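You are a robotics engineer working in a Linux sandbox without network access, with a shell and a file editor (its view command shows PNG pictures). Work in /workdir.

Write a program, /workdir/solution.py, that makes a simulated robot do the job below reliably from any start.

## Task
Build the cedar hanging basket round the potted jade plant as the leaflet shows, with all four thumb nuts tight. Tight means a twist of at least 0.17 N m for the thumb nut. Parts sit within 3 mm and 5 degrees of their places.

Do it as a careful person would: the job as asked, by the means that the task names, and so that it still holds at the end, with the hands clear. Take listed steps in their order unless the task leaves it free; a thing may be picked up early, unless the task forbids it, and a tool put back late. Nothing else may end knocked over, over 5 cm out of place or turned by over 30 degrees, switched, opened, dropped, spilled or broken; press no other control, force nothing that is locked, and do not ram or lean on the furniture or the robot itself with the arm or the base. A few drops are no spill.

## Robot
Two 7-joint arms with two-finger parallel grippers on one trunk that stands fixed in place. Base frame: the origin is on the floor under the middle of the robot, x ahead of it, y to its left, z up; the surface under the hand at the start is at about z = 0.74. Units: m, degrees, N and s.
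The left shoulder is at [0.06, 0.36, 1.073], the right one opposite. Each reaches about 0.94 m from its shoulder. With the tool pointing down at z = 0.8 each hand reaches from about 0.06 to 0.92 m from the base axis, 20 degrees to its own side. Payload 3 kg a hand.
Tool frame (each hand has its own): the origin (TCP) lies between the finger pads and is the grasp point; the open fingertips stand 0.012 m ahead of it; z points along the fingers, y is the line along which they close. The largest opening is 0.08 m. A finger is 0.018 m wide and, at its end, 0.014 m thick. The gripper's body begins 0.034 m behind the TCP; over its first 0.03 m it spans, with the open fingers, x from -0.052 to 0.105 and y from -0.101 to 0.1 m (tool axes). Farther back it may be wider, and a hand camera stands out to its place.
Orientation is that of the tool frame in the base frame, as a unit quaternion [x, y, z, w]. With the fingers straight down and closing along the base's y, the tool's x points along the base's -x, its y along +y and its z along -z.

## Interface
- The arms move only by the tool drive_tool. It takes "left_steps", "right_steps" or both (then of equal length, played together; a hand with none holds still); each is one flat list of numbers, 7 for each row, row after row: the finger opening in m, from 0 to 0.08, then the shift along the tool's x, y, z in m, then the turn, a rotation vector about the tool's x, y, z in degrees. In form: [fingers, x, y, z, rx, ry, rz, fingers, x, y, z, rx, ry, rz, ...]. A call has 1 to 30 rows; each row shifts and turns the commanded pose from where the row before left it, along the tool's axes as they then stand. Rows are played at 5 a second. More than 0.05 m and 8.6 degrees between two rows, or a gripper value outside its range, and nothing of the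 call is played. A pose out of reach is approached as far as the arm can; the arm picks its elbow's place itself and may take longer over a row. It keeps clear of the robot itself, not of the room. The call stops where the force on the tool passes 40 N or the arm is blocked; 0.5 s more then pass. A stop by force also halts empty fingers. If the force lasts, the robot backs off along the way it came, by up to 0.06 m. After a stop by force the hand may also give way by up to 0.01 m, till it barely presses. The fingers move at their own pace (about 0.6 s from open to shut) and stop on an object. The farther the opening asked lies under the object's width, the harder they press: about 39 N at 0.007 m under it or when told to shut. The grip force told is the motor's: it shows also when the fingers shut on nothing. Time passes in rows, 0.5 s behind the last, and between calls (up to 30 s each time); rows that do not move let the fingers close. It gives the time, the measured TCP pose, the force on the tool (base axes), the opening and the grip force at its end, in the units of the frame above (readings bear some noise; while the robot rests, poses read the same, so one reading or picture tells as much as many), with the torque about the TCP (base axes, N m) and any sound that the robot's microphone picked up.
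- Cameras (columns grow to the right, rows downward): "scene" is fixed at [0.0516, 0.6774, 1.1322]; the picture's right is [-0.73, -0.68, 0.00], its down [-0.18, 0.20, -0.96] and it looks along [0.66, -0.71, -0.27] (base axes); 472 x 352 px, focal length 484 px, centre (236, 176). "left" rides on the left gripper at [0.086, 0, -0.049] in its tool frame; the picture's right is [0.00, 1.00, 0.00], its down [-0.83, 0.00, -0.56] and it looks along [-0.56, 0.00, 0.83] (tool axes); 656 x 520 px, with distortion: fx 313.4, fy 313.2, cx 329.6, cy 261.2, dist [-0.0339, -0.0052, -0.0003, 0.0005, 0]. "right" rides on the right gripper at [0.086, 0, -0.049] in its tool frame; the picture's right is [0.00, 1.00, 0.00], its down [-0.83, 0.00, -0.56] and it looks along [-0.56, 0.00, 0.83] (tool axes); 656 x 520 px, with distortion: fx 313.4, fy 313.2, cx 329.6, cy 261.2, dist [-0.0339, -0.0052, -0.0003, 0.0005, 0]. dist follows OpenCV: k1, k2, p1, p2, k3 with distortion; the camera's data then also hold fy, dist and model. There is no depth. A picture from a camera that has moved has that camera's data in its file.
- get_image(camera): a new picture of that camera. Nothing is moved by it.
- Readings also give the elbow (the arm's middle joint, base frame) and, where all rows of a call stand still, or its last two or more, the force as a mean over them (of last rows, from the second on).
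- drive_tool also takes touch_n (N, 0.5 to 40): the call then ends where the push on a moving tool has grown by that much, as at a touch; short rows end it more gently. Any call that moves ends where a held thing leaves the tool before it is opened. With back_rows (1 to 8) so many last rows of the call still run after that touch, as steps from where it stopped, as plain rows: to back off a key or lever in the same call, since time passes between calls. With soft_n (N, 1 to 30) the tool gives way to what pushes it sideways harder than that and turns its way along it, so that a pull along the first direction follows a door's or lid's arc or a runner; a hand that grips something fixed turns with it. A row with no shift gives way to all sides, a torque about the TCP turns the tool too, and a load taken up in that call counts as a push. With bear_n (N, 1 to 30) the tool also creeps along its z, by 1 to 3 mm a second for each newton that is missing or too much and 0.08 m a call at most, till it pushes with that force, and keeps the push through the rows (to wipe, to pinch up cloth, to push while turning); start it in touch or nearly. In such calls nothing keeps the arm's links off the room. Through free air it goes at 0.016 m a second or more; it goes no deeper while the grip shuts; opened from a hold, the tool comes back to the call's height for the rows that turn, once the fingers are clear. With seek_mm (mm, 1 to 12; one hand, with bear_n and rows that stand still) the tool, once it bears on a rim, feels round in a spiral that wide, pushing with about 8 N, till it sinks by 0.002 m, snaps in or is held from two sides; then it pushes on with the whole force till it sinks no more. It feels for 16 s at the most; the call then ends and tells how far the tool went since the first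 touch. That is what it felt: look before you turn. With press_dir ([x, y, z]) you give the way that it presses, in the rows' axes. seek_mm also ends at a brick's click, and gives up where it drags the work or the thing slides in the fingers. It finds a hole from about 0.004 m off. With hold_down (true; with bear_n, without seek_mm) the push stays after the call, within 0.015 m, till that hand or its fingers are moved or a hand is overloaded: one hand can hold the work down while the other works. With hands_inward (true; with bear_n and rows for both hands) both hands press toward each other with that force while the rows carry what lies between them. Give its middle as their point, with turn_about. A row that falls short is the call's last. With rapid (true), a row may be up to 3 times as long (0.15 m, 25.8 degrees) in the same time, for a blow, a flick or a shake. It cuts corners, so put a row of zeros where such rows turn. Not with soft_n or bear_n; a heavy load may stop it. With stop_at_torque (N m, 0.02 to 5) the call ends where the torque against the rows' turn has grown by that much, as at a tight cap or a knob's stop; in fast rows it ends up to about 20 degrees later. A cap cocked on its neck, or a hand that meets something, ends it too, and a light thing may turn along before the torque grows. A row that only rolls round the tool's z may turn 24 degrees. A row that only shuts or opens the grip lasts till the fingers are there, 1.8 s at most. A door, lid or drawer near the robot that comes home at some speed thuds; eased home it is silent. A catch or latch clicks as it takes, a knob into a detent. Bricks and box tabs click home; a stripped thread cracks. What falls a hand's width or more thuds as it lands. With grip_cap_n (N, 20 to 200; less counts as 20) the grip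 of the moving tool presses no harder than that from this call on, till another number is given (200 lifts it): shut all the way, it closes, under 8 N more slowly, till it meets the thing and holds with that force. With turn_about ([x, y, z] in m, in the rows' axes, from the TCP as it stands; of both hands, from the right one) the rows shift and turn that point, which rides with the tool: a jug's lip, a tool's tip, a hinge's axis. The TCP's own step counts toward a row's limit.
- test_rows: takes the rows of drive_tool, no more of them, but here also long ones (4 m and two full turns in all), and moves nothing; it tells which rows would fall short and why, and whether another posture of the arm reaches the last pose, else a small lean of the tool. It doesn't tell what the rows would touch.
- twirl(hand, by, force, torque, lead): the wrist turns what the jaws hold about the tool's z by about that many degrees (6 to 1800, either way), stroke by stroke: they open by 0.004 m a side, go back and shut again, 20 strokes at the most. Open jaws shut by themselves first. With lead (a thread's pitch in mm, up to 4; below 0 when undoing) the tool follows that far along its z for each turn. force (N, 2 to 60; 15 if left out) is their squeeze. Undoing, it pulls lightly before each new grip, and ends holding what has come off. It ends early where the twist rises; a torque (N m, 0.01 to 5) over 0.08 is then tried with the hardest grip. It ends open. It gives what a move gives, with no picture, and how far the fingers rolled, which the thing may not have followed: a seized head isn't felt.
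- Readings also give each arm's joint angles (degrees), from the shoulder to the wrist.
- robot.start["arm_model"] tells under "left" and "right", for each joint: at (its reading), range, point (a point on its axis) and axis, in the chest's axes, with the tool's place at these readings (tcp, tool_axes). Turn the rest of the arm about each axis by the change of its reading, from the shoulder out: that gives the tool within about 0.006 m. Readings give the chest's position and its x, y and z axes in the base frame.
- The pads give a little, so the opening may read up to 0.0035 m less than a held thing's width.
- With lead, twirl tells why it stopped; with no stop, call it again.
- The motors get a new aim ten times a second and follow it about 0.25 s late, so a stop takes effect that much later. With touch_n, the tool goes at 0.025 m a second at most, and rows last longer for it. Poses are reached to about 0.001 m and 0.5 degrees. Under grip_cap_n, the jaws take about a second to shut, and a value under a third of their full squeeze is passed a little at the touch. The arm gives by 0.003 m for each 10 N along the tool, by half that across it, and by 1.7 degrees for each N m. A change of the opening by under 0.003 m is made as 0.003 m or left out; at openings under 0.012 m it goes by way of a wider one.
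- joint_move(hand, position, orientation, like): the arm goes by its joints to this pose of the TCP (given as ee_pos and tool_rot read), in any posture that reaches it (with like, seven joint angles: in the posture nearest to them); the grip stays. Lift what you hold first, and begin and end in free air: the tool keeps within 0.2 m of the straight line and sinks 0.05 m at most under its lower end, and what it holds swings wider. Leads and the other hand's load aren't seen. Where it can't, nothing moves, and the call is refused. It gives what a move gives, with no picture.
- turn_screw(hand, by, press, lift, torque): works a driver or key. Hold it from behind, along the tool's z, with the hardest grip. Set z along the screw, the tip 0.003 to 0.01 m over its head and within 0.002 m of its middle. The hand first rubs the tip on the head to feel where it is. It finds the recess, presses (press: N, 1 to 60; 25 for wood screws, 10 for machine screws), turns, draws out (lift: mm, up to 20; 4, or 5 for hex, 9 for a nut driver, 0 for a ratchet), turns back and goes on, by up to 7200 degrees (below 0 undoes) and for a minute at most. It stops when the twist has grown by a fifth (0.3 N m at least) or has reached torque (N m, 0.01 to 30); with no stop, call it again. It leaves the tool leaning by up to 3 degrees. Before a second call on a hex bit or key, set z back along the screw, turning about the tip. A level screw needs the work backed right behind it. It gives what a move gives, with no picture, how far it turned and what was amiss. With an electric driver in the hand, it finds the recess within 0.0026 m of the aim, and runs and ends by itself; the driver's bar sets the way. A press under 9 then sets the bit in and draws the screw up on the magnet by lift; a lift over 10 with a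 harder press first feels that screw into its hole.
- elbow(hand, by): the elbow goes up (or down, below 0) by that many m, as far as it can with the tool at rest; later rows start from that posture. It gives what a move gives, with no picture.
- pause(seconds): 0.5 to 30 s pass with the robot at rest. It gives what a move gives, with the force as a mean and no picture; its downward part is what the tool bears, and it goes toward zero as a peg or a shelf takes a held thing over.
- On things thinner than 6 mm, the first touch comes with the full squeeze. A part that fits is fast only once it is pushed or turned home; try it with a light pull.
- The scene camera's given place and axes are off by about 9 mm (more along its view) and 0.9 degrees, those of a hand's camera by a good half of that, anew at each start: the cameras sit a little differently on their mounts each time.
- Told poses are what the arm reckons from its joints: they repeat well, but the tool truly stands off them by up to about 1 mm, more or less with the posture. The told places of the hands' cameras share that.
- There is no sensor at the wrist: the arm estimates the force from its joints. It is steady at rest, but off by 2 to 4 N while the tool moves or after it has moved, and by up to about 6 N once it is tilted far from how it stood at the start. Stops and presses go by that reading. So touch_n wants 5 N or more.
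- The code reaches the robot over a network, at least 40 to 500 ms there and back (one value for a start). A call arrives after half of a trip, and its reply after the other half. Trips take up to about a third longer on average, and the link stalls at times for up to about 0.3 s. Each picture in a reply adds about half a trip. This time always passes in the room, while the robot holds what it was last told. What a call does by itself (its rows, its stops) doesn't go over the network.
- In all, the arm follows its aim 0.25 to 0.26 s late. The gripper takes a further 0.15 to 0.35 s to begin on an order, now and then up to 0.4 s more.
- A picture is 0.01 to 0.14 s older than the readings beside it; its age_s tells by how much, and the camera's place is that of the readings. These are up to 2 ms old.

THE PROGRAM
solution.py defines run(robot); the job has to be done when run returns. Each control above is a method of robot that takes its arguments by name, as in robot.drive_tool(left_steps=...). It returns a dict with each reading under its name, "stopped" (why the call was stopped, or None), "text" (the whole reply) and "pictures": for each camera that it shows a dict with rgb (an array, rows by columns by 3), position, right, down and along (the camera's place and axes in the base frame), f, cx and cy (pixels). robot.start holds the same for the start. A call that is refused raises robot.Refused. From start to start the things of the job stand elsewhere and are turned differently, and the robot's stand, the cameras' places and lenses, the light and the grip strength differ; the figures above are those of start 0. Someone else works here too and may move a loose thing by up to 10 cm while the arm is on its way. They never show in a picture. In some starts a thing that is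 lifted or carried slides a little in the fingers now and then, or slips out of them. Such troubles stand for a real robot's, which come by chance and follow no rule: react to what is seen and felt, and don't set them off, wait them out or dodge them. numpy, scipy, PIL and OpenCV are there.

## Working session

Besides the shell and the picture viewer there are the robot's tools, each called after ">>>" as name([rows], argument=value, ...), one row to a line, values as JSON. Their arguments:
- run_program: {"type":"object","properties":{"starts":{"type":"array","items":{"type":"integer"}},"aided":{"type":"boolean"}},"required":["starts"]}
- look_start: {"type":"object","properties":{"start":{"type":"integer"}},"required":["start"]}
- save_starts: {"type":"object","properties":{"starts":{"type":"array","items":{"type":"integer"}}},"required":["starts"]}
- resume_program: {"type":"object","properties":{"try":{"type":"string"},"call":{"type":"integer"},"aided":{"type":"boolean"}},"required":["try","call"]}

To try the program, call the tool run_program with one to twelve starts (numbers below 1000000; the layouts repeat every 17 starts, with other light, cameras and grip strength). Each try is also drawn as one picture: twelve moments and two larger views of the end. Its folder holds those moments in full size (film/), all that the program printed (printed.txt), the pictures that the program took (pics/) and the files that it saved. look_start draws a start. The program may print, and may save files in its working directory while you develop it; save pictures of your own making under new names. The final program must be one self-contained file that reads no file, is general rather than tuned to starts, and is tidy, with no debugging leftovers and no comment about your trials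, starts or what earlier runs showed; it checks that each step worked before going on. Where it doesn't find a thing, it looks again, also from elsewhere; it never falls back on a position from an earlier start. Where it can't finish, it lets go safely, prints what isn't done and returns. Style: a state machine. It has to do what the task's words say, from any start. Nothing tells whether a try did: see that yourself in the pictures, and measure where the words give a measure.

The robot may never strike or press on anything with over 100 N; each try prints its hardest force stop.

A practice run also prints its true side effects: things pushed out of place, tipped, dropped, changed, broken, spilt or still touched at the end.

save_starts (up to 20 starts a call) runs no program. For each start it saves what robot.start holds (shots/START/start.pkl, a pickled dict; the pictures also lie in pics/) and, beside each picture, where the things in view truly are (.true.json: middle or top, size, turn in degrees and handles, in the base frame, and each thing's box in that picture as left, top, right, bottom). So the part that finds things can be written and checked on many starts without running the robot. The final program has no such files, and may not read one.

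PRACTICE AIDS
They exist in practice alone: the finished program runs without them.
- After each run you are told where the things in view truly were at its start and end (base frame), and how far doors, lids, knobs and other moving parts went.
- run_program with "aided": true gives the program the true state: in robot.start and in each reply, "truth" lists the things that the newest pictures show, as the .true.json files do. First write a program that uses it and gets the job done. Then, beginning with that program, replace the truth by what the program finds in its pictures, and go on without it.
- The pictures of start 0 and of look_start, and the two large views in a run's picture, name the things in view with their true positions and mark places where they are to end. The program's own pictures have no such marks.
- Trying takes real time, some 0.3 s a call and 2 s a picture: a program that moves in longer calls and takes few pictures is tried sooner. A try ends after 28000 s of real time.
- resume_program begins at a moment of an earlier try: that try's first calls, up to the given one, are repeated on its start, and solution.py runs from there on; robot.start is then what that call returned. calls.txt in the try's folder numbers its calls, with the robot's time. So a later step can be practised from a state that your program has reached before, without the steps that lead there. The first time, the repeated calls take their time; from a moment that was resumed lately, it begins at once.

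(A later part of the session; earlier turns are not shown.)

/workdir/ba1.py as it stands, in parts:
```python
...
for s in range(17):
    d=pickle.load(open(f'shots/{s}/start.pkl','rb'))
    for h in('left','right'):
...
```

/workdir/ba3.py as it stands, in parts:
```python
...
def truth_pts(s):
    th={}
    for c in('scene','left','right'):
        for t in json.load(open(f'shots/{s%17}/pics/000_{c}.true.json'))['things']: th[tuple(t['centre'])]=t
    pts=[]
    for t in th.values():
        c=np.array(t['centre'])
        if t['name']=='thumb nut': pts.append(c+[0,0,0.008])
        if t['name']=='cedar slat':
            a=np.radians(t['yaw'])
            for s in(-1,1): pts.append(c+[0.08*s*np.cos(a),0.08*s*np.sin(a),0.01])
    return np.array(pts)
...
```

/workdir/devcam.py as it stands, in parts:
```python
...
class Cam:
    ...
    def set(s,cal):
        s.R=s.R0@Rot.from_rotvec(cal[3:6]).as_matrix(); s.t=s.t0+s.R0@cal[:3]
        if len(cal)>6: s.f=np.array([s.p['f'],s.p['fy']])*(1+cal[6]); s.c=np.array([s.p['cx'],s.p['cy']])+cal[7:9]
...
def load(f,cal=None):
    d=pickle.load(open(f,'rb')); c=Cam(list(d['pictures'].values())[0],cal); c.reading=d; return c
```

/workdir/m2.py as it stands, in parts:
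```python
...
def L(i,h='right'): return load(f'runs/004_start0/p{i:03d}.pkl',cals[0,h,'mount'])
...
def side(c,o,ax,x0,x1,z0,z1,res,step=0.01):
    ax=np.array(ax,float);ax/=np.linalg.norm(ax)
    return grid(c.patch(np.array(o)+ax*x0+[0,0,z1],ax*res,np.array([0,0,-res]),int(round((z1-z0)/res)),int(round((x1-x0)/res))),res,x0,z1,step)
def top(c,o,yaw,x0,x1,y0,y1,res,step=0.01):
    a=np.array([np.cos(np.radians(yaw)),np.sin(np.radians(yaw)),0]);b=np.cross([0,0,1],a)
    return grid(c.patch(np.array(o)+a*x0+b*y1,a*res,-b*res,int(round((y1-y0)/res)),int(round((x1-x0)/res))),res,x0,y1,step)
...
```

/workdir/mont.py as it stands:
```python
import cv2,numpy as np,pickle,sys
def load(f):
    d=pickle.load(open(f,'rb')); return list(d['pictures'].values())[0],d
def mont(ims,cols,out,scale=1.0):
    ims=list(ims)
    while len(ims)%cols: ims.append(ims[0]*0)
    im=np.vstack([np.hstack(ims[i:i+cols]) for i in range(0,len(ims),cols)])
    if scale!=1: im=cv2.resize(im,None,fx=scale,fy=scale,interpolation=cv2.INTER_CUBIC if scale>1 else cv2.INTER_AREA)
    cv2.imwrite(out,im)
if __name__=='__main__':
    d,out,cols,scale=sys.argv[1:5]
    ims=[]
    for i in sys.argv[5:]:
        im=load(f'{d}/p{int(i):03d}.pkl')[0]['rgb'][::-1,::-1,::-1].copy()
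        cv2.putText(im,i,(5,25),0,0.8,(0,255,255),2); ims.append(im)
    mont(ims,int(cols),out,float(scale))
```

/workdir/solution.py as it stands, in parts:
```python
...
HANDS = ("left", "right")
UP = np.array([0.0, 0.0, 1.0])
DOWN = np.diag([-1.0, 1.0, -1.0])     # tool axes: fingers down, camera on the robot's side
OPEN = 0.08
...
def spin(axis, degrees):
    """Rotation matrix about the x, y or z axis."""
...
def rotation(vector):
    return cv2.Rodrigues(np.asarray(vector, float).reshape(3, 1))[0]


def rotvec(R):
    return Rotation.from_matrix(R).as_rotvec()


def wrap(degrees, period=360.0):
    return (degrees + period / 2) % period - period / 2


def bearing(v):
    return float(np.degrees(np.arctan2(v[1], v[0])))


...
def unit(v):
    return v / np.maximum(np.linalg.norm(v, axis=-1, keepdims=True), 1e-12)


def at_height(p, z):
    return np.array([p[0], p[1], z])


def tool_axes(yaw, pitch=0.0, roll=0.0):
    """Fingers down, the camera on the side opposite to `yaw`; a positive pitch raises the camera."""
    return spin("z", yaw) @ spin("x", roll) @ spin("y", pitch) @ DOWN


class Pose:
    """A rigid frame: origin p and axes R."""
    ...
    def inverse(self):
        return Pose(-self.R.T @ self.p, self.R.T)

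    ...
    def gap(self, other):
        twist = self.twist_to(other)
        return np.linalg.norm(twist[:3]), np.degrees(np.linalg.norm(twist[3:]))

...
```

View /workdir/v/a.png

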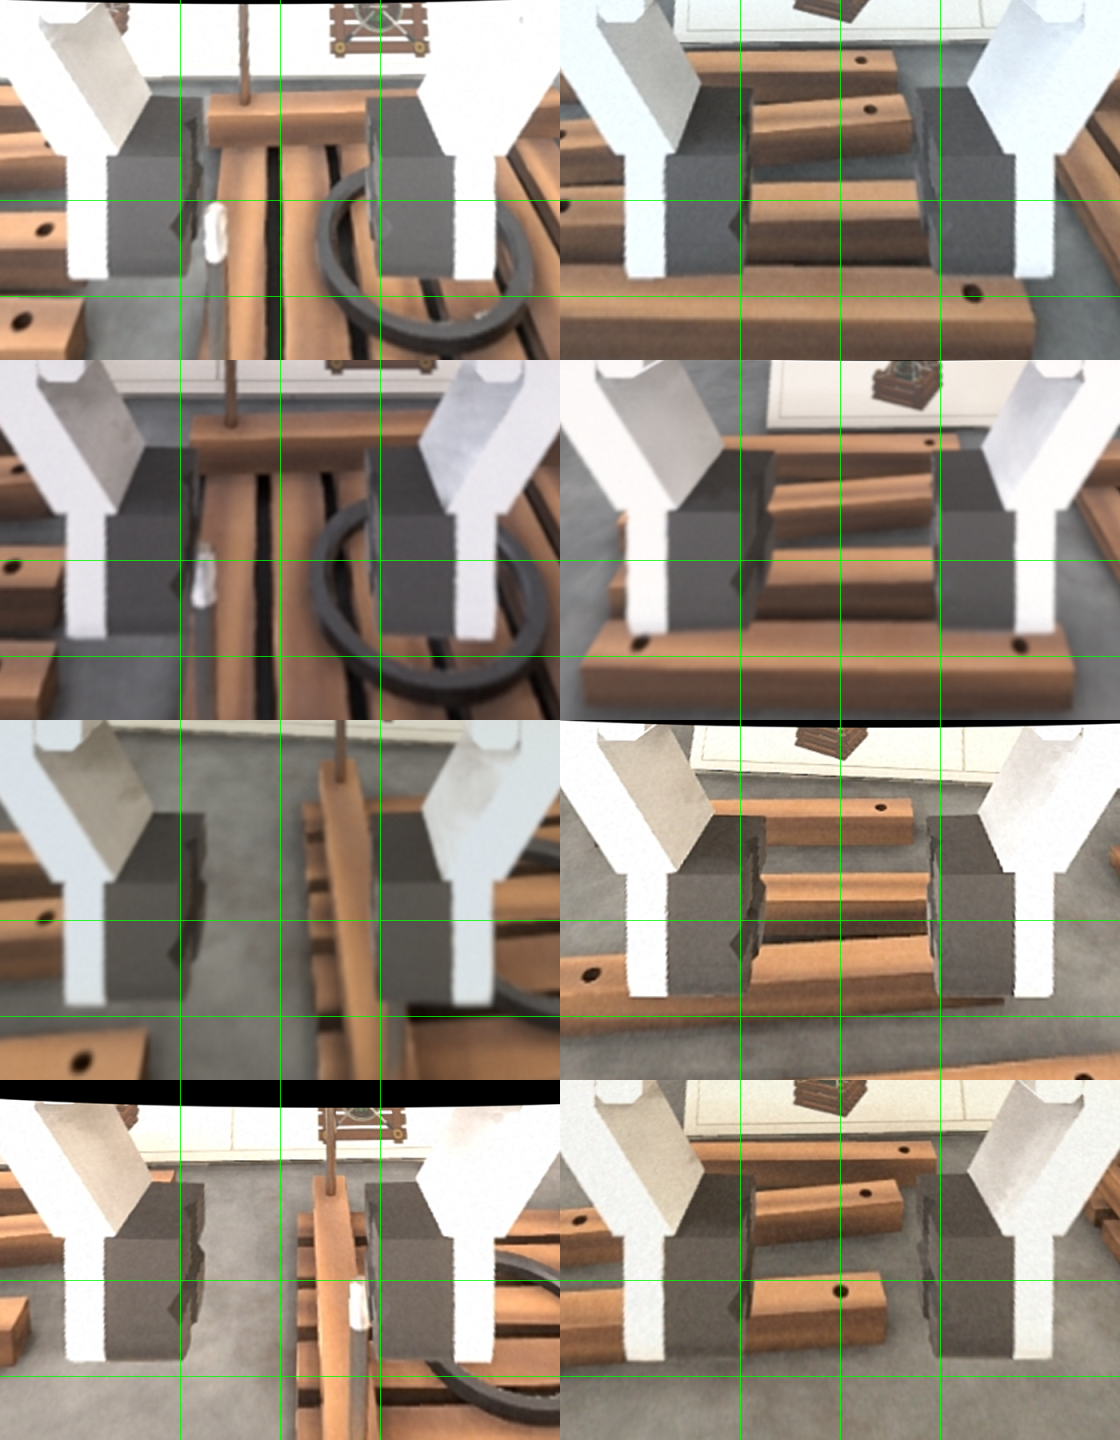

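View /workdir/v/b.png

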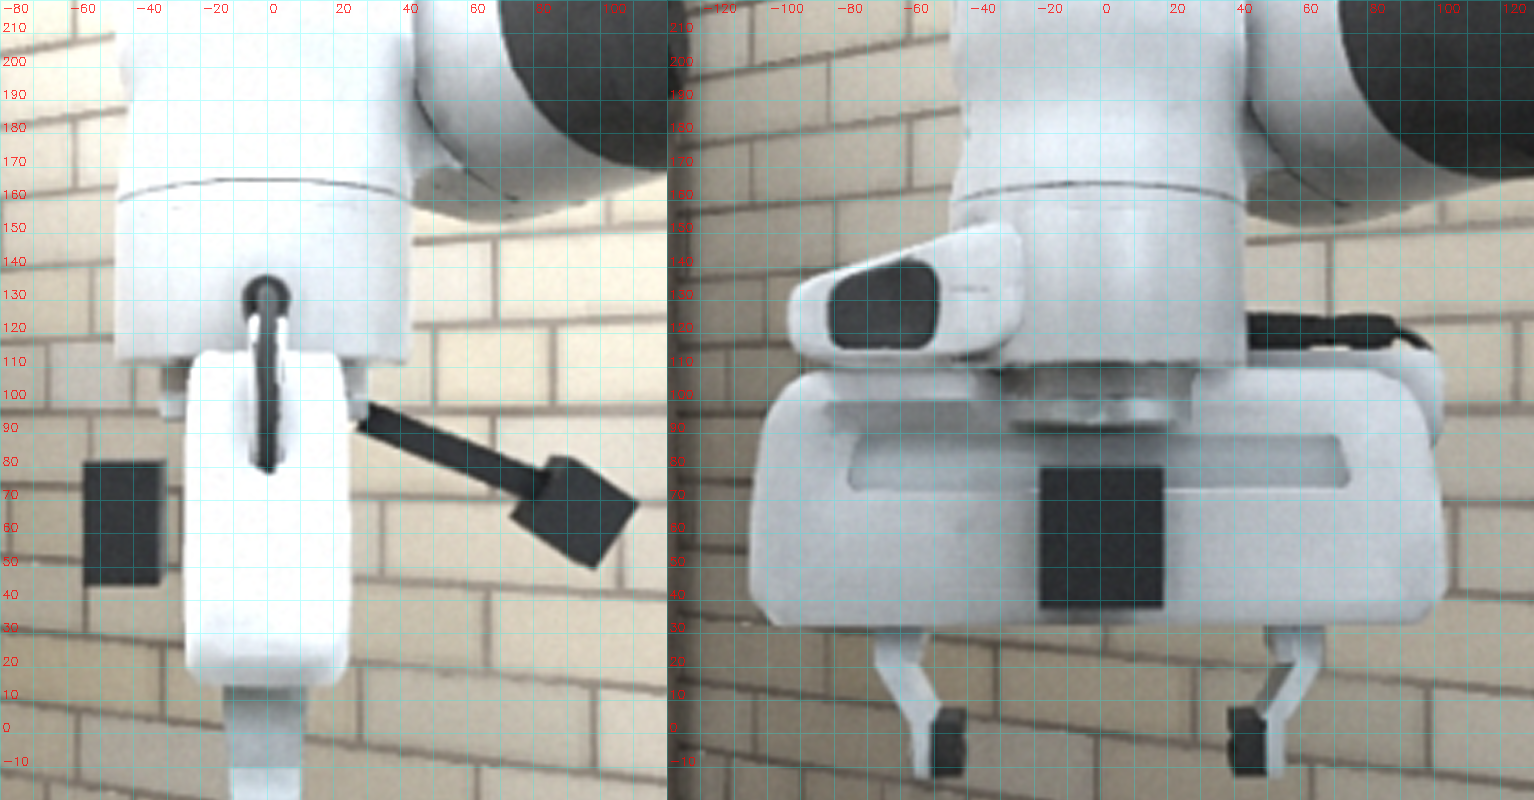

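View /workdir/v/c.png

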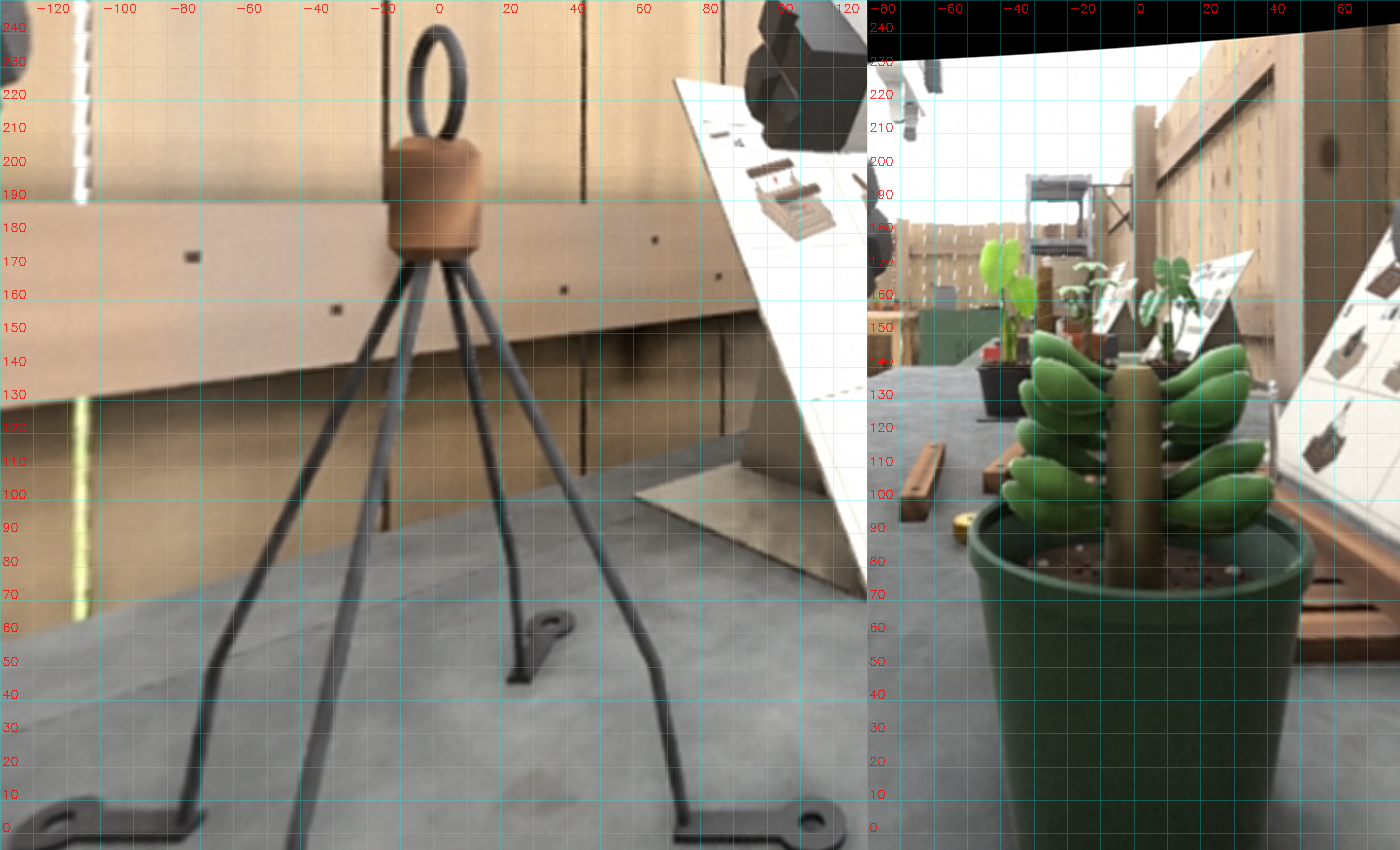

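```bash
cd /workdir
cat > m3.py <<'E'
from m2 import *
cals=pickle.load(open('cals2.pkl','rb'))
Ct=Rot.from_euler('xyz',[-34.24,0,90],degrees=True).as_matrix()
def L6(s,i,h='right'):
    c=load(f'runs/006_start{s}/p{i:03d}.pkl'); c.t0=np.array(c.reading[h+'_ee_pos'])+c.R0@Ct.T@[0.086,0,-0.049]; c.set(cals[s,h,'mount']); return c
if __name__=='__main__':
    c=L(9); c2=L(10)
    o=np.array([0.718,-0.114,0]); 
    a=top(c,o+[0,0,0.77],3,-0.115,0.115,-0.115,0.115,0.0003); b=top(c,o+[0,0,0.75],3,-0.115,0.115,-0.115,0.115,0.0003)
    cv2.imwrite('v/a.png',np.hstack([a,b]))
    rod=o+Rot.from_euler('z',3,degrees=True).apply([-0.08,0.08,0.74]); rod2=o+Rot.from_euler('z',3,degrees=True).apply([-0.08,-0.08,0.74])
    ims=[]
    for cc,r in ((c2,rod),(c,rod),(L(15),rod2),(L(13),rod2),(L6(0,11),rod),(L6(0,11),rod2),(L6(17,11),rod),(L6(17,11),rod2)):
        d=cc.t-r; ims.append(side(cc,r,[-d[1],d[0],0],-0.008,0.008,0.06,0.12,0.0001,0.005))
    cv2.imwrite('v/b.png',np.hstack(ims))
E
python3 m3.py
```

```text
(no output)
```

View /workdir/v/a.png

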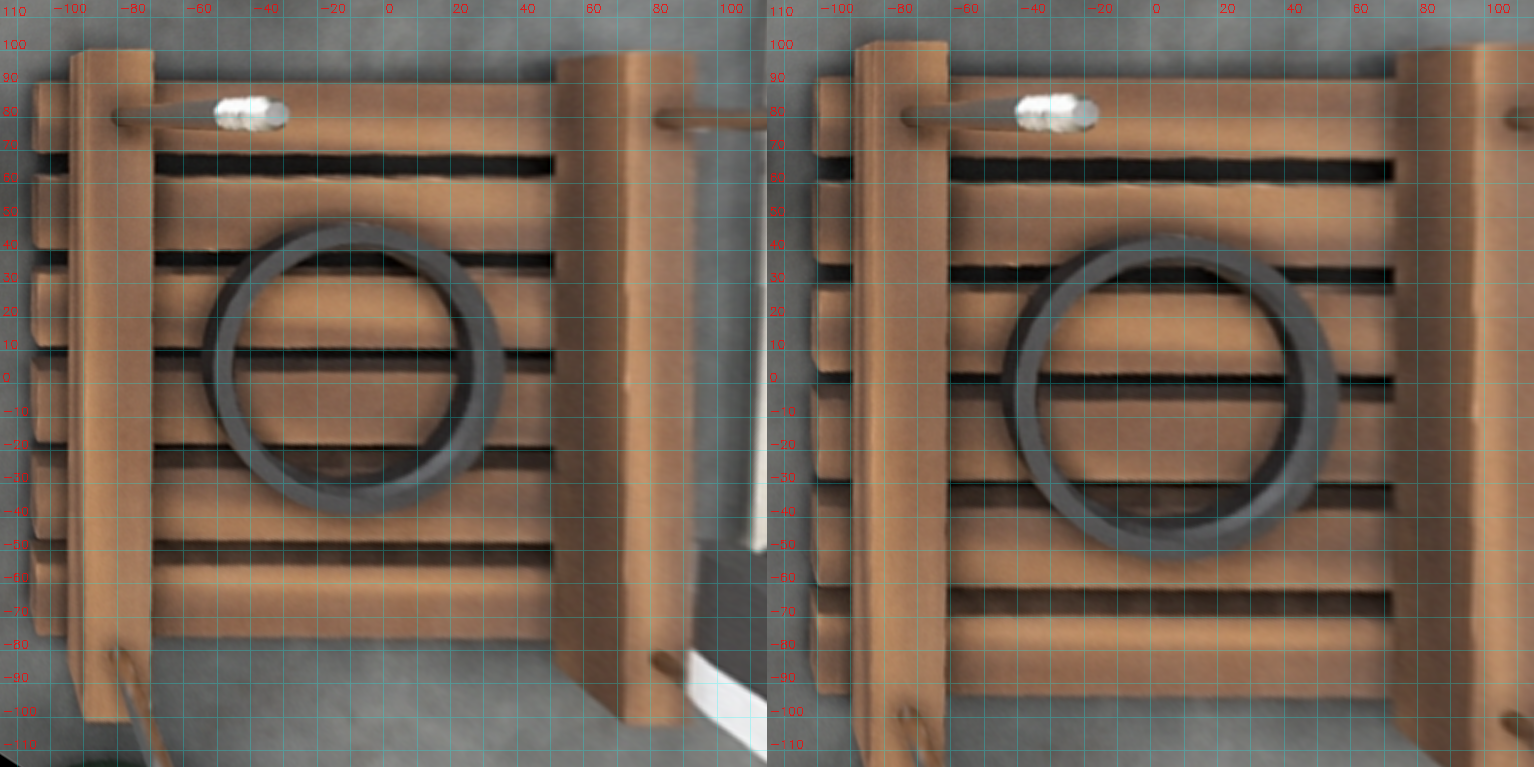

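View /workdir/v/b.png

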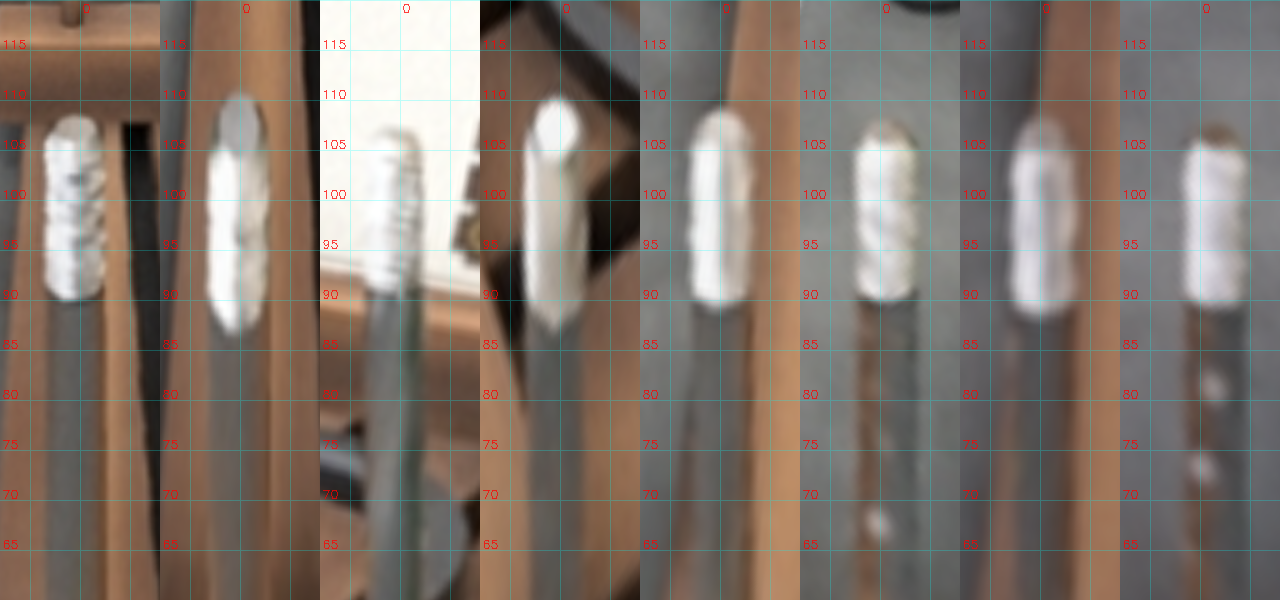

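>>> save_starts(starts=[100,101,102,103,104,105,106,107,108,109,110,111,112,113,114,115,116,117,118,119])

```text
shots/100: start.pkl, pics/000_scene.true.json, pics/000_right.true.json, pics/000_left.true.json
shots/101: start.pkl, pics/000_scene.true.json, pics/000_right.true.json, pics/000_left.true.json
shots/102: start.pkl, pics/000_scene.true.json, pics/000_right.true.json, pics/000_left.true.json
shots/103: start.pkl, pics/000_scene.true.json, pics/000_right.true.json, pics/000_left.true.json
shots/104: start.pkl, pics/000_scene.true.json, pics/000_right.true.json, pics/000_left.true.json
shots/105: start.pkl, pics/000_scene.true.json, pics/000_right.true.json, pics/000_left.true.json
shots/106: start.pkl, pics/000_scene.true.json, pics/000_right.true.json, pics/000_left.true.json
shots/107: start.pkl, pics/000_scene.true.json, pics/000_right.true.json, pics/000_left.true.json
shots/108: start.pkl, pics/000_scene.true.json, pics/000_right.true.json, pics/000_left.true.json
shots/109: start.pkl, pics/000_scene.true.json, pics/000_right.true.json, pics/000_left.true.json
shots/110: start.pkl, pics/000_scene.true.json, pics/000_right.true.json, pics/000_left.true.json
shots/111: start.pkl, pics/000_scene.true.json, pics/000_right.true.json, pics/000_left.true.json
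shots/112: start.pkl, pics/000_scene.true.json, pics/000_right.true.json, pics/000_left.true.json
shots/113: start.pkl, pics/000_scene.true.json, pics/000_right.true.json, pics/000_left.true.json
shots/114: start.pkl, pics/000_scene.true.json, pics/000_right.true.json, pics/000_left.true.json
shots/115: start.pkl, pics/000_scene.true.json, pics/000_right.true.json, pics/000_left.true.json
shots/116: start.pkl, pics/000_scene.true.json, pics/000_right.true.json, pics/000_left.true.json
shots/117: start.pkl, pics/000_scene.true.json, pics/000_right.true.json, pics/000_left.true.json
shots/118: start.pkl, pics/000_scene.true.json, pics/000_right.true.json, pics/000_left.true.json
shots/119: start.pkl, pics/000_scene.true.json, pics/000_right.true.json, pics/000_left.true.json
```

```bash
cd /workdir
python3 - <<'E'
import pickle,cv2,numpy as np
from mont import mont
ims=[]
for s in list(range(100,120))+[5,9,11,15]:
    d=pickle.load(open(f'shots/{s}/start.pkl','rb'))
    im=d['pictures']['right' if s%2 else 'left']['rgb'][::-1,::-1,::-1].copy(); cv2.putText(im,str(s),(5,45),0,1.5,(0,255,255),3); ims.append(im)
    print(s,im.shape[:2],d['pictures']['left']['f'],end=';')
mont(ims,6,'v/a.png',0.45)
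print()
for i in range(1,12):
    im=list(pickle.load(open(f'runs/006_start17/p{i:03d}.pkl','rb'))['pictures'].values())[0]['rgb'].reshape(-1,3).astype(float)
    m=np.median(im,0); print(m,np.round(np.median(im[:,0]/(im[:,1]+1)),3),np.round(np.median(im[:,2]/(im[:,1]+1)),3),end='; ')
E
```

```text
100 (520, 656) 313.4;101 (520, 656) 313.4;102 (520, 656) 313.4;103 (520, 656) 313.4;104 (520, 656) 313.4;105 (520, 656) 313.4;106 (520, 656) 313.4;107 (520, 656) 313.4;108 (520, 656) 313.4;109 (520, 656) 313.4;110 (520, 656) 313.4;111 (520, 656) 313.4;112 (520, 656) 313.4;113 (520, 656) 313.4;114 (520, 656) 313.4;115 (520, 656) 313.4;116 (520, 656) 313.4;117 (520, 656) 313.4;118 (520, 656) 313.4;119 (520, 656) 313.4;5 (520, 656) 313.4;9 (520, 656) 313.4;11 (520, 656) 313.4;15 (520, 656) 313.4;
[120. 116. 116.] 1.01 1.01; [105. 102. 101.] 1.01 1.01; [127. 120. 120.] 1.01 1.013; [161. 154. 153.] 1.01 1.019; [156. 150. 151.] 1.008 1.019; [120. 116. 116.] 1.008 1.016; [110. 105. 103.] 1.028 0.989; [121. 117. 117.] 1.009 1.013; [120. 117. 117.] 1.008 1.017; [114. 111. 113.] 1.008 1.018; [110. 106. 106.] 1.009 1.013; 
```

View /workdir/v/a.png

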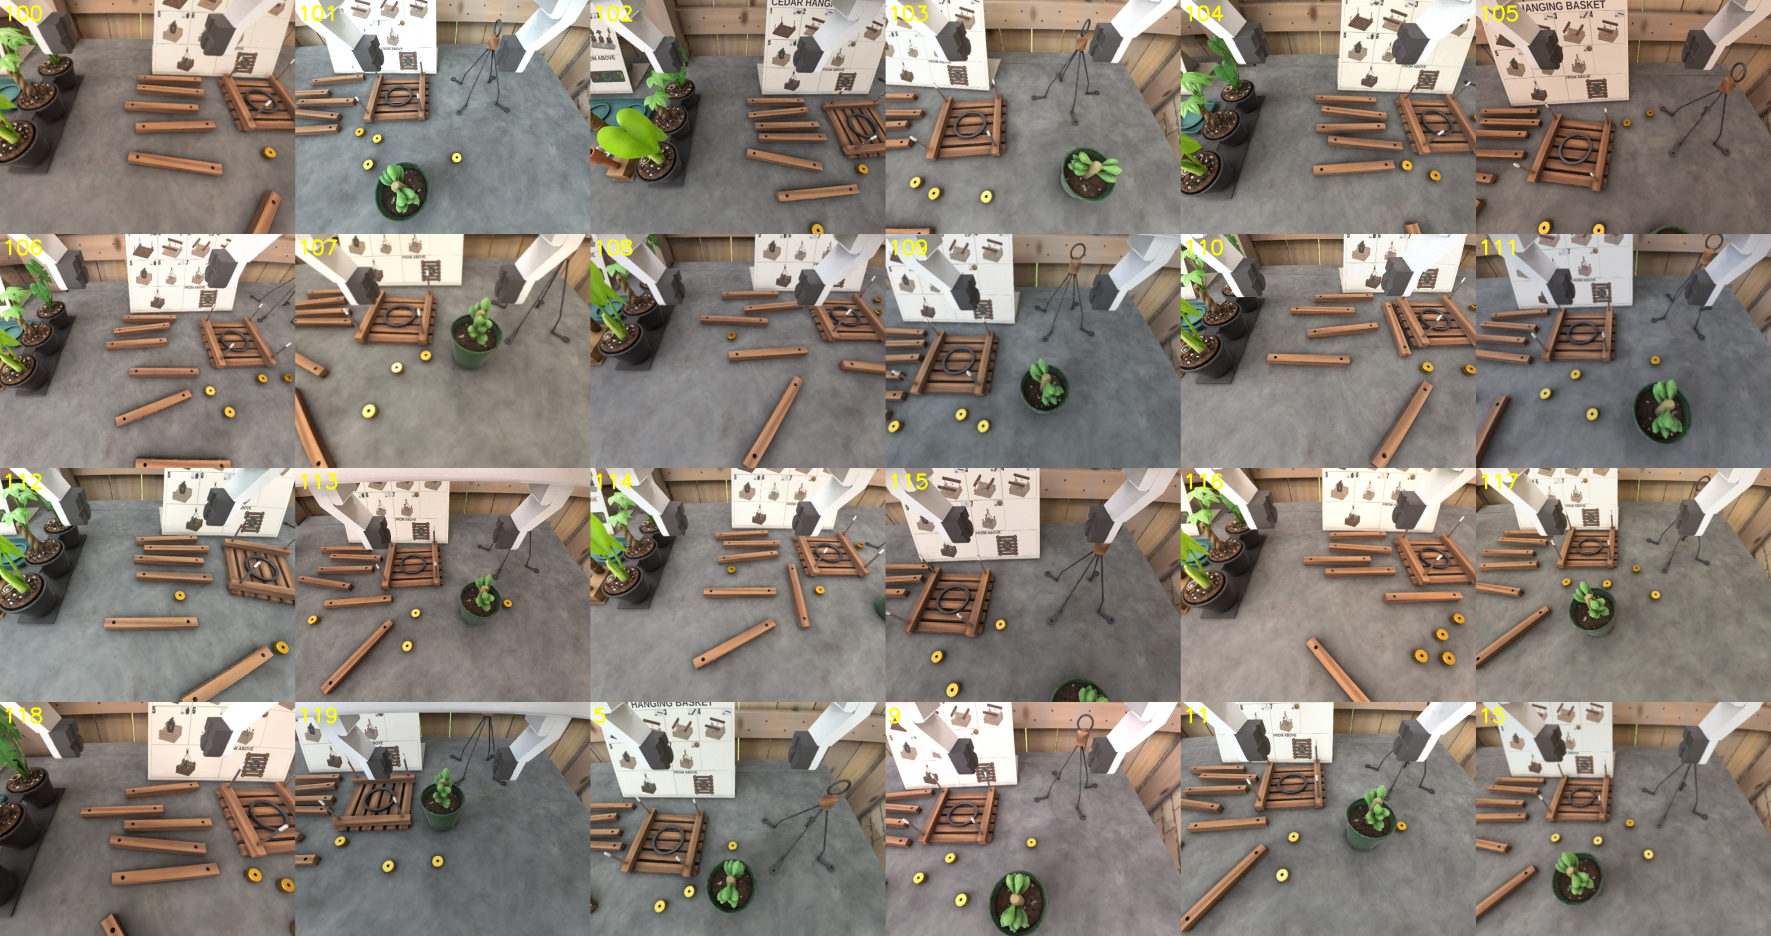

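```bash
cd /workdir; cat > col.py <<'E'
from devcam import *
import matplotlib
E
python3 -c "import matplotlib" 2>&1; cat > col.py <<'E'
from devcam import *
W=np.full((700,900,3),255,np.uint8)
def plot(px,col):
    px=px.astype(float)+4
    a=np.log(px[:,0]/px[:,1]); b=np.log(px[:,1]/px[:,2])
    for x,y in zip(b,a): cv2.circle(W,(int(150+x*300),int(400-y*400)),1,col,-1)
for k in np.arange(-1,3,0.2):
    cv2.line(W,(int(150+k*300),0),(int(150+k*300),700),(220,220,220)); cv2.putText(W,'%.1f'%k,(int(150+k*300),690),0,0.4,(0,0,0))
    cv2.line(W,(0,int(400-k*400)),(900,int(400-k*400)),(220,220,220)); cv2.putText(W,'%.1f'%k,(0,int(400-k*400)),0,0.4,(0,0,0))
rng=np.random.default_rng(0)
for s in list(range(17))+list(range(100,120)):
    d=pickle.load(open(f'shots/{s}/start.pkl','rb'))
    for h in('left','right'):
        c=Cam(d['pictures'][h]); im=cv2.GaussianBlur(c.rgb,(0,0),0.8).astype(float)
        px=im[20:300:4,20:-20:4].reshape(-1,3); ch=np.log((px+4)/(px[:,1:2]+4)); m=np.median(ch,0)
        for i in range(3): m=np.median(ch[np.abs(ch-m).max(1)<0.06],0)
        im=im/np.exp(m); 
        t=im[20:300:4,20:-20:4].reshape(-1,3)[np.abs(ch-m).max(1)<0.12]; plot(t[rng.choice(len(t),30)],(128,128,128))
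        for t in json.load(open(f'shots/{s}/pics/000_{h}.true.json'))['things']:
            if 'box' not in t: continue
            col={'cedar slat':(0,0,255),'thumb nut':(255,150,0),'potted jade plant':(0,160,0)}.get(t['name'])
            if not col: continue
            l,tp,r,b=t['box']
            if l<0 or tp<0 or r>655 or b>380: continue
            p=im[tp:b,l:r].reshape(-1,3); plot(p[rng.choice(len(p),40 if col!=(0,160,0) else 150)],col)
cv2.imwrite('v/a.png',W)
E
python3 col.py
cat > src/20_arm.py <<'E'


# ---------------------------------------------------------------- arms

class Trouble(Exception):
    """A step did not work; the state machine looks again and retries."""


class Chain:
    """Reach and wrist range of one arm, from the model that the robot tells."""

    def __init__(self, model, chest):
        points = chest(np.array(model["point"], float))
        axes = unit(np.array(model["axis"], float)) @ chest.R.T
        tool = chest @ Pose(model["tcp"], np.array(model["tool_axes"], float).T)
        self.shoulder = points[1]
        self.upper = np.linalg.norm(points[3] - points[1])
        self.fore = np.linalg.norm(points[5] - points[3])
        wrist = tool.inverse()(points[5])
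        self.length, self.crank = -wrist[2], np.linalg.norm(wrist[:2])
        self.sense = np.sign(axes[6] @ tool.R[:, 2])
        self.zero = model["at"][6] + self.sense * bearing(wrist)
        self.limits = np.array(model["range"][6], float)

    def posture(self, pose):
        """Spare reach, the last joint's angle, and the places of wrist and elbow for a tool pose."""
        z = pose.R[:, 2]
        flange = pose.p - self.length * z
        out = flange - self.shoulder
        wrist = flange - self.crank * unit(out - (out @ z) * z)
        line = wrist - self.shoulder
        span = np.linalg.norm(line)
        along = min((span ** 2 + self.upper ** 2 - self.fore ** 2) / (2 * span), self.upper)
        line = line / span
        elbow = self.shoulder + along * line + np.sqrt(self.upper ** 2 - along ** 2) * unit(UP - line[2] * line)
        middle = self.limits.mean()
        angle = middle + wrap(self.zero - self.sense * bearing(pose.inverse()(wrist)) - middle)
        spare = min(self.upper + self.fore - span, span - 0.2)
        return spare, angle, wrist, elbow

    def reaches(self, pose, spare=0.012, play=10.0):
        reach, angle = self.posture(pose)[:2]
        return reach >= spare and self.limits[0] + play <= angle <= self.limits[1] - play

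    def path(self, a, b, step=0.04, turn=8.0):
        """Poses on the straight way from a to b, turning the way round that the wrist allows."""
        swing = b.R @ a.R.T
        yaw = np.degrees(np.arctan2(swing[1, 0] - swing[0, 1], swing[0, 0] + swing[1, 1]))
        wanted = (wrap(bearing(b.p - self.shoulder) - bearing(a.p - self.shoulder))
                  - self.sense * (self.posture(b)[1] - self.posture(a)[1]))
        if a.gap(b)[1] > 20:
            yaw = wanted + wrap(yaw - wanted)
        lean = rotvec(spin("z", -yaw) @ swing)
        angle = np.hypot(yaw, np.degrees(np.linalg.norm(lean)))
        n = int(max(1, np.ceil(np.linalg.norm(b.p - a.p) / step), np.ceil(angle / turn)))
        return [Pose(a.p + (b.p - a.p) * t, spin("z", yaw * t) @ rotation(lean * t) @ a.R)
                for t in np.arange(1, n + 1) / n]


class Arm:
    """One arm: its readings, its commanded pose, its gripper and its camera."""

    def __init__(self, robot, name):
        self.robot, self.name = robot, name
        self.side = 1.0 if name == "left" else -1.0
        start = robot.start
        chest = Pose(start["chest position"], np.array(start["chest axes"], float).T)
        self.chain = Chain(start["arm_model"][name], chest)
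        self.read(start)
        self.aim = self.pose
        self.opening = min(self.width, OPEN)
        self.lens = Lens(start["pictures"][name], self.pose)
        self.load = None

    def read(self, reply):
        own = self.name + "_"
        self.pose = Pose(reply[own + "ee_pos"], Rotation.from_quat(reply[own + "tool_rot"]).as_matrix())
        self.force = np.array(reply[own + "contact_force"], float)
        self.torque = np.array(reply[own + "torque"], float)
        self.width = reply[own + "grip_width"]
        self.squeeze = reply[own + "gripper_force"]
        self.joints = np.array(reply[own + "joint angles"], float)
        self.stopped = reply["stopped"]
        self.text = reply["text"]

    def play(self, poses, **options):
        """Drives through poses, one a row. Returns False if the robot stopped on the way."""
        for first in range(0, len(poses), 30):
            rows, last = [], self.aim
            for pose in poses[first:first + 30]:
                step = last.inverse() @ pose
                rows += [self.opening, *step.p, *np.degrees(rotvec(step.R))]
                last = pose
            self.read(self.robot.drive_tool(**{self.name + "_steps": [float(v) for v in rows]}, **options))
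            self.aim = last
            if self.stopped:
                self.aim = self.pose
                return False
        return True

    def move(self, *goals, step=0.04, turn=8.0, rest=0, **options):
        """Moves straight from goal to goal, then stands still for `rest` rows."""
        poses, last = [], self.aim
        for goal in goals:
            poses += self.chain.path(last, goal, step, turn)
            last = goal
        return self.play(poses + [last] * rest, **options)

    def jaws(self, opening, rest=2, **options):
        self.opening = opening
        return self.play([self.aim] * rest, **options)

    def look(self):
        picture = self.robot.get_image(camera=self.name)["pictures"][self.name]
        return View(picture, self.pose, self.width, self.lens)
E
cat > src/15_view.py <<'E'


# ---------------------------------------------------------------- cameras

def camera_axes(picture):
    return Rotation.from_matrix(np.stack([picture["right"], picture["down"], picture["along"]], 1)).as_matrix()


class Lens:
    """What stays the same for a hand's camera: its mount in the tool frame and its colour cast."""

    def __init__(self, picture, tool):
        self.mount = tool.inverse() @ Pose(picture["position"], camera_axes(picture))
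        self.told_axes = self.mount.R
        self.balance = np.ones(3, np.float32)

    def balance_on(self, views):
        """Takes the commonest colour, that of the table, for grey."""
        pixels = np.vstack([view.rgb[20:340:6, 20:-20:6].reshape(-1, 3) for view in views]) + 4.0
        tints = np.log(pixels / pixels[:, 1:2])
        tint = np.median(tints, 0)
        for _ in range(4):
            tint = np.median(tints[np.abs(tints - tint).max(1) < 0.06], 0)
        self.balance = np.exp(-tint).astype(np.float32)


class View:
    """A picture of a hand's camera, with projection and maps of the materials in it."""

    def __init__(self, picture, tool, opening, lens):
        self.rgb = np.asarray(picture["rgb"])
        self.lens, self.opening, self.told = lens, opening, tool
        self.axes = camera_axes(picture)
        self.focal = np.array([picture["f"], picture.get("fy", picture["f"])], float)
        self.centre = np.array([picture["cx"], picture["cy"]], float) - 0.5
        self.dist = np.array(picture.get("dist", np.zeros(5)), float)
        self.size = np.array(self.rgb.shape[1::-1])
        self.maps = {}

    @property
    def tool(self):
        return Pose(self.told.p, self.axes @ self.lens.told_axes.T)

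    @property
    def camera(self):
        return self.tool @ self.lens.mount

    def distort(self, x, y):
        k1, k2, p1, p2, k3 = self.dist
        r = x * x + y * y
        gain = 1 + r * (k1 + r * (k2 + r * k3))
        return x * gain + 2 * p1 * x * y + p2 * (r + 2 * x * x), y * gain + p1 * (r + 2 * y * y) + 2 * p2 * x * y

    def project(self, points):
        camera = self.camera
        q = (np.asarray(points) - camera.p) @ camera.R
        depth = np.maximum(q[..., 2], 1e-4)
        x, y = self.distort(np.clip(q[..., 0] / depth, -1.4, 1.4), np.clip(q[..., 1] / depth, -1.4, 1.4))
        return np.stack([x, y], -1) * self.focal + self.centre

    def rays(self, pixels):
        wanted = (np.asarray(pixels, float) - self.centre) / self.focal
        flat = wanted.copy()
        for _ in range(6):
            flat += wanted - np.stack(self.distort(flat[..., 0], flat[..., 1]), -1)
        return np.concatenate([flat, np.ones_like(flat[..., :1])], -1) @ self.camera.R.T

    def on_plane(self, pixels, z):
        rays, eye = self.rays(pixels), self.camera.p
        return eye + rays * (z - eye[2]) / np.minimum(rays[..., 2:], -1e-6)

    def sample(self, name, pixels):
        """A map's values at pixel places (an array of rows by columns by 2); zero outside the picture."""
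        pixels = np.asarray(pixels, np.float32)
        return cv2.remap(self.map(name), pixels[..., 0], pixels[..., 1], cv2.INTER_LINEAR)

    def at(self, name, points):
        return self.sample(name, self.project(points)[None])[0]

    def map(self, name):
        if name not in self.maps:
            self.maps[name] = np.ascontiguousarray(self.compute(name), np.float32)
        return self.maps[name]

    def compute(self, name):
        if name == "open":
            return self.unhidden()
        colour = self.rgb * self.lens.balance
        red, green, blue = np.moveaxis(colour, -1, 0)
        if name in ("red", "blue", "warm", "lush"):
            return {"red": red, "blue": blue, "warm": red - blue, "lush": green - red}[name]
        red, green, blue = np.moveaxis(cv2.GaussianBlur(colour, (0, 0), 0.8) + 4, -1, 0)
        ruddy, yellow = np.log(red / green), np.log(green / blue)
        if name == "wood":
            return (ruddy > 0.13) & (yellow > 0.03) & (yellow < 0.22 + 0.9 * ruddy) & (red > 30)
        if name == "brass":
            return (yellow > 0.3 + 0.9 * np.maximum(ruddy, 0)) & (ruddy > -0.12) & (red > 40)
        if name == "green":
            return (ruddy < -0.16) & (yellow > 0.08)
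        grey = (np.abs(ruddy) < 0.09) & (np.abs(yellow - 0.01) < 0.11)
        level = np.median(green[grey & (self.map("open") > 0)]) if grey.mean() > 0.02 else 120.0
        if name == "table":
            return grey & (green > 0.5 * level) & (green < 1.45 * level)
        if name == "white":
            return (np.abs(ruddy) < 0.14) & (np.abs(yellow) < 0.25) & (green > min(1.5 * level, 225))
        if name == "wire":
            return np.clip(cv2.medianBlur(np.clip(red, 0, 255).astype(np.uint8), 21) / red - 1, 0, 0.6) * (ruddy < 0.15)
        raise ValueError(name)

    def unhidden(self):
        """One where the hand's own fingers and body are not in the way."""
        mask = np.zeros(self.rgb.shape[:2], np.uint8)
        mask[3:-3, 3:-3] = 1
        for low, high in finger_boxes(self.opening) + [((-0.02, -0.1, -0.045), (0.02, 0.1, -0.032))]:
            corners = self.tool(box_surface(np.array(low) - 0.001, np.array(high) + 0.001, 0.01))
            cv2.fillConvexPoly(mask, cv2.convexHull(self.project(corners).astype(np.int32)), 0)
        return mask


def finger_boxes(opening):
    """Boxes (low and high corner, tool frame) round both fingers."""
    boxes = []
    for inner, outer, top, bottom, half in ((0.0, 0.0145, -0.006, 0.012, 0.009), (0.0, 0.02, -0.014, -0.006, 0.0095),
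                                            (0.009, 0.027, -0.034, -0.014, 0.0105)):
        inner, outer = inner + opening / 2, outer + opening / 2
        boxes += [((-half, inner, top), (half, outer, bottom)), ((-half, -outer, top), (half, -inner, bottom))]
    return boxes


def box_surface(low, high, spacing=0.005):
    lines = [np.linspace(a, b, max(2, int(np.ceil((b - a) / spacing)) + 1)) for a, b in zip(low, high)]
    points = np.stack(np.meshgrid(*lines, indexing="ij"), -1).reshape(-1, 3)
    return points[((points == np.array(low)) | (points == np.array(high))).any(1)]
E
cat > src/x_log.py <<'E'


import pickle, time, builtins
_LOG = open("log.txt", "w")
_CLOCK = [0.0]
def log(*a):
    _LOG.write("%7.1f " % _CLOCK[0] + " ".join(str(x) for x in a) + "\n"); _LOG.flush()
np.set_printoptions(precision=4, suppress=True, linewidth=200)
_look, _read = Arm.look, Arm.read
_COUNT = [0]
def _look2(self):
    r = self.robot.get_image(camera=self.name)
    v = View(r["pictures"][self.name], self.pose, self.width, self.lens)
    _COUNT[0] += 1; v.number = _COUNT[0]
    pic = dict(r["pictures"][self.name]); pic["rgb"] = cv2.imencode(".png", pic["rgb"])[1]
    l = self.lens
    pickle.dump(dict(hand=self.name, picture=pic, p=self.pose.p, R=self.pose.R, width=self.width, truth=r.get("truth"), clock=_CLOCK[0],
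                     lens=(l.mount.p, l.mount.R, l.told_axes, l.balance)), open("v%03d.pkl" % _COUNT[0], "wb"))
    log("  look", _COUNT[0], self.name)
    return v
def _read2(self, reply):
    _read(self, reply); _CLOCK[0] = reply["clock"]
    _COUNT.append(0)
    extra = {k: v for k, v in reply.items() if not k.startswith(("left", "right", "chest")) and k not in ("text", "pictures", "truth", "clock", "stopped", "arm_model", "scene")}
    log("    .", self.name[0], self.pose.p, "yaw %.1f tilt %.1f" % (wrap(self.pose.yaw + 180), 180 - self.pose.tilt), "F", self.force, "Tz %.2f" % self.torque[2], "w", self.width, self.squeeze,
        "q", np.round(self.joints).astype(int), "STOP " + str(self.stopped) if self.stopped else "", extra or "",
        {k: v for k, v in reply.items() if "short" in k} or "")
Arm.look, Arm.read = _look2, _read2
E
cat > src/x_exp.py <<'E'
SURVEY = {"right": [(0.50, -0.32, 1.05, 0, 25), (0.62, -0.42, 1.08, 0, 10), (0.58, -0.08, 1.03, -55, 0), (0.58, -0.08, 1.03, 0, -5),
                    (0.58, -0.08, 1.03, 70, 0), (0.58, -0.08, 1.03, 130, 10), (0.58, -0.08, 1.03, 185, 0), (0.74, -0.30, 1.08, 170, 25)],
          "left": [(0.48, 0.16, 1.05, 0, 25), (0.62, 0.15, 1.06, 0, 10), (0.58, 0.10, 1.03, 55, 0), (0.58, 0.10, 1.03, 0, -5),
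                   (0.58, 0.10, 1.03, -70, 0), (0.58, 0.10, 1.03, -130, 10), (0.58, 0.10, 1.03, -185, 0), (0.74, 0.12, 1.08, -180, 25)]}
def run(robot):
    arms = {h: Arm(robot, h) for h in HANDS}
    for h, o in (("right", "left"), ("left", "right")):
        A, O = arms[h], arms[o]
        O.move(Pose(at_height(O.aim.p, 1.12), O.aim.R), Pose([0.36, 0.46 * O.side, 1.15], DOWN))
        A.move(Pose(at_height(A.aim.p, 1.08), A.aim.R))
        for x, y, z, yaw, pitch in SURVEY[h]:
            T = Pose([x, y, z], tool_axes(yaw, pitch))
            A.move(T, rest=3); A.look(); log(A.chain.posture(T)[:2])
E
cat > mk.sh <<'E'
#!/bin/bash
# usage: mk.sh [extra files]   dev build with logging
cd /workdir; cat src/[0-9]*.py src/x_log.py "$@" > solution.py; python3 -m py_compile solution.py
E
chmod +x mk.sh; ./mk.sh src/x_exp.py
```

```text
Traceback (most recent call last):
  File "<string>", line 1, in <module>
    import matplotlib
ModuleNotFoundError: No module named 'matplotlib'
```

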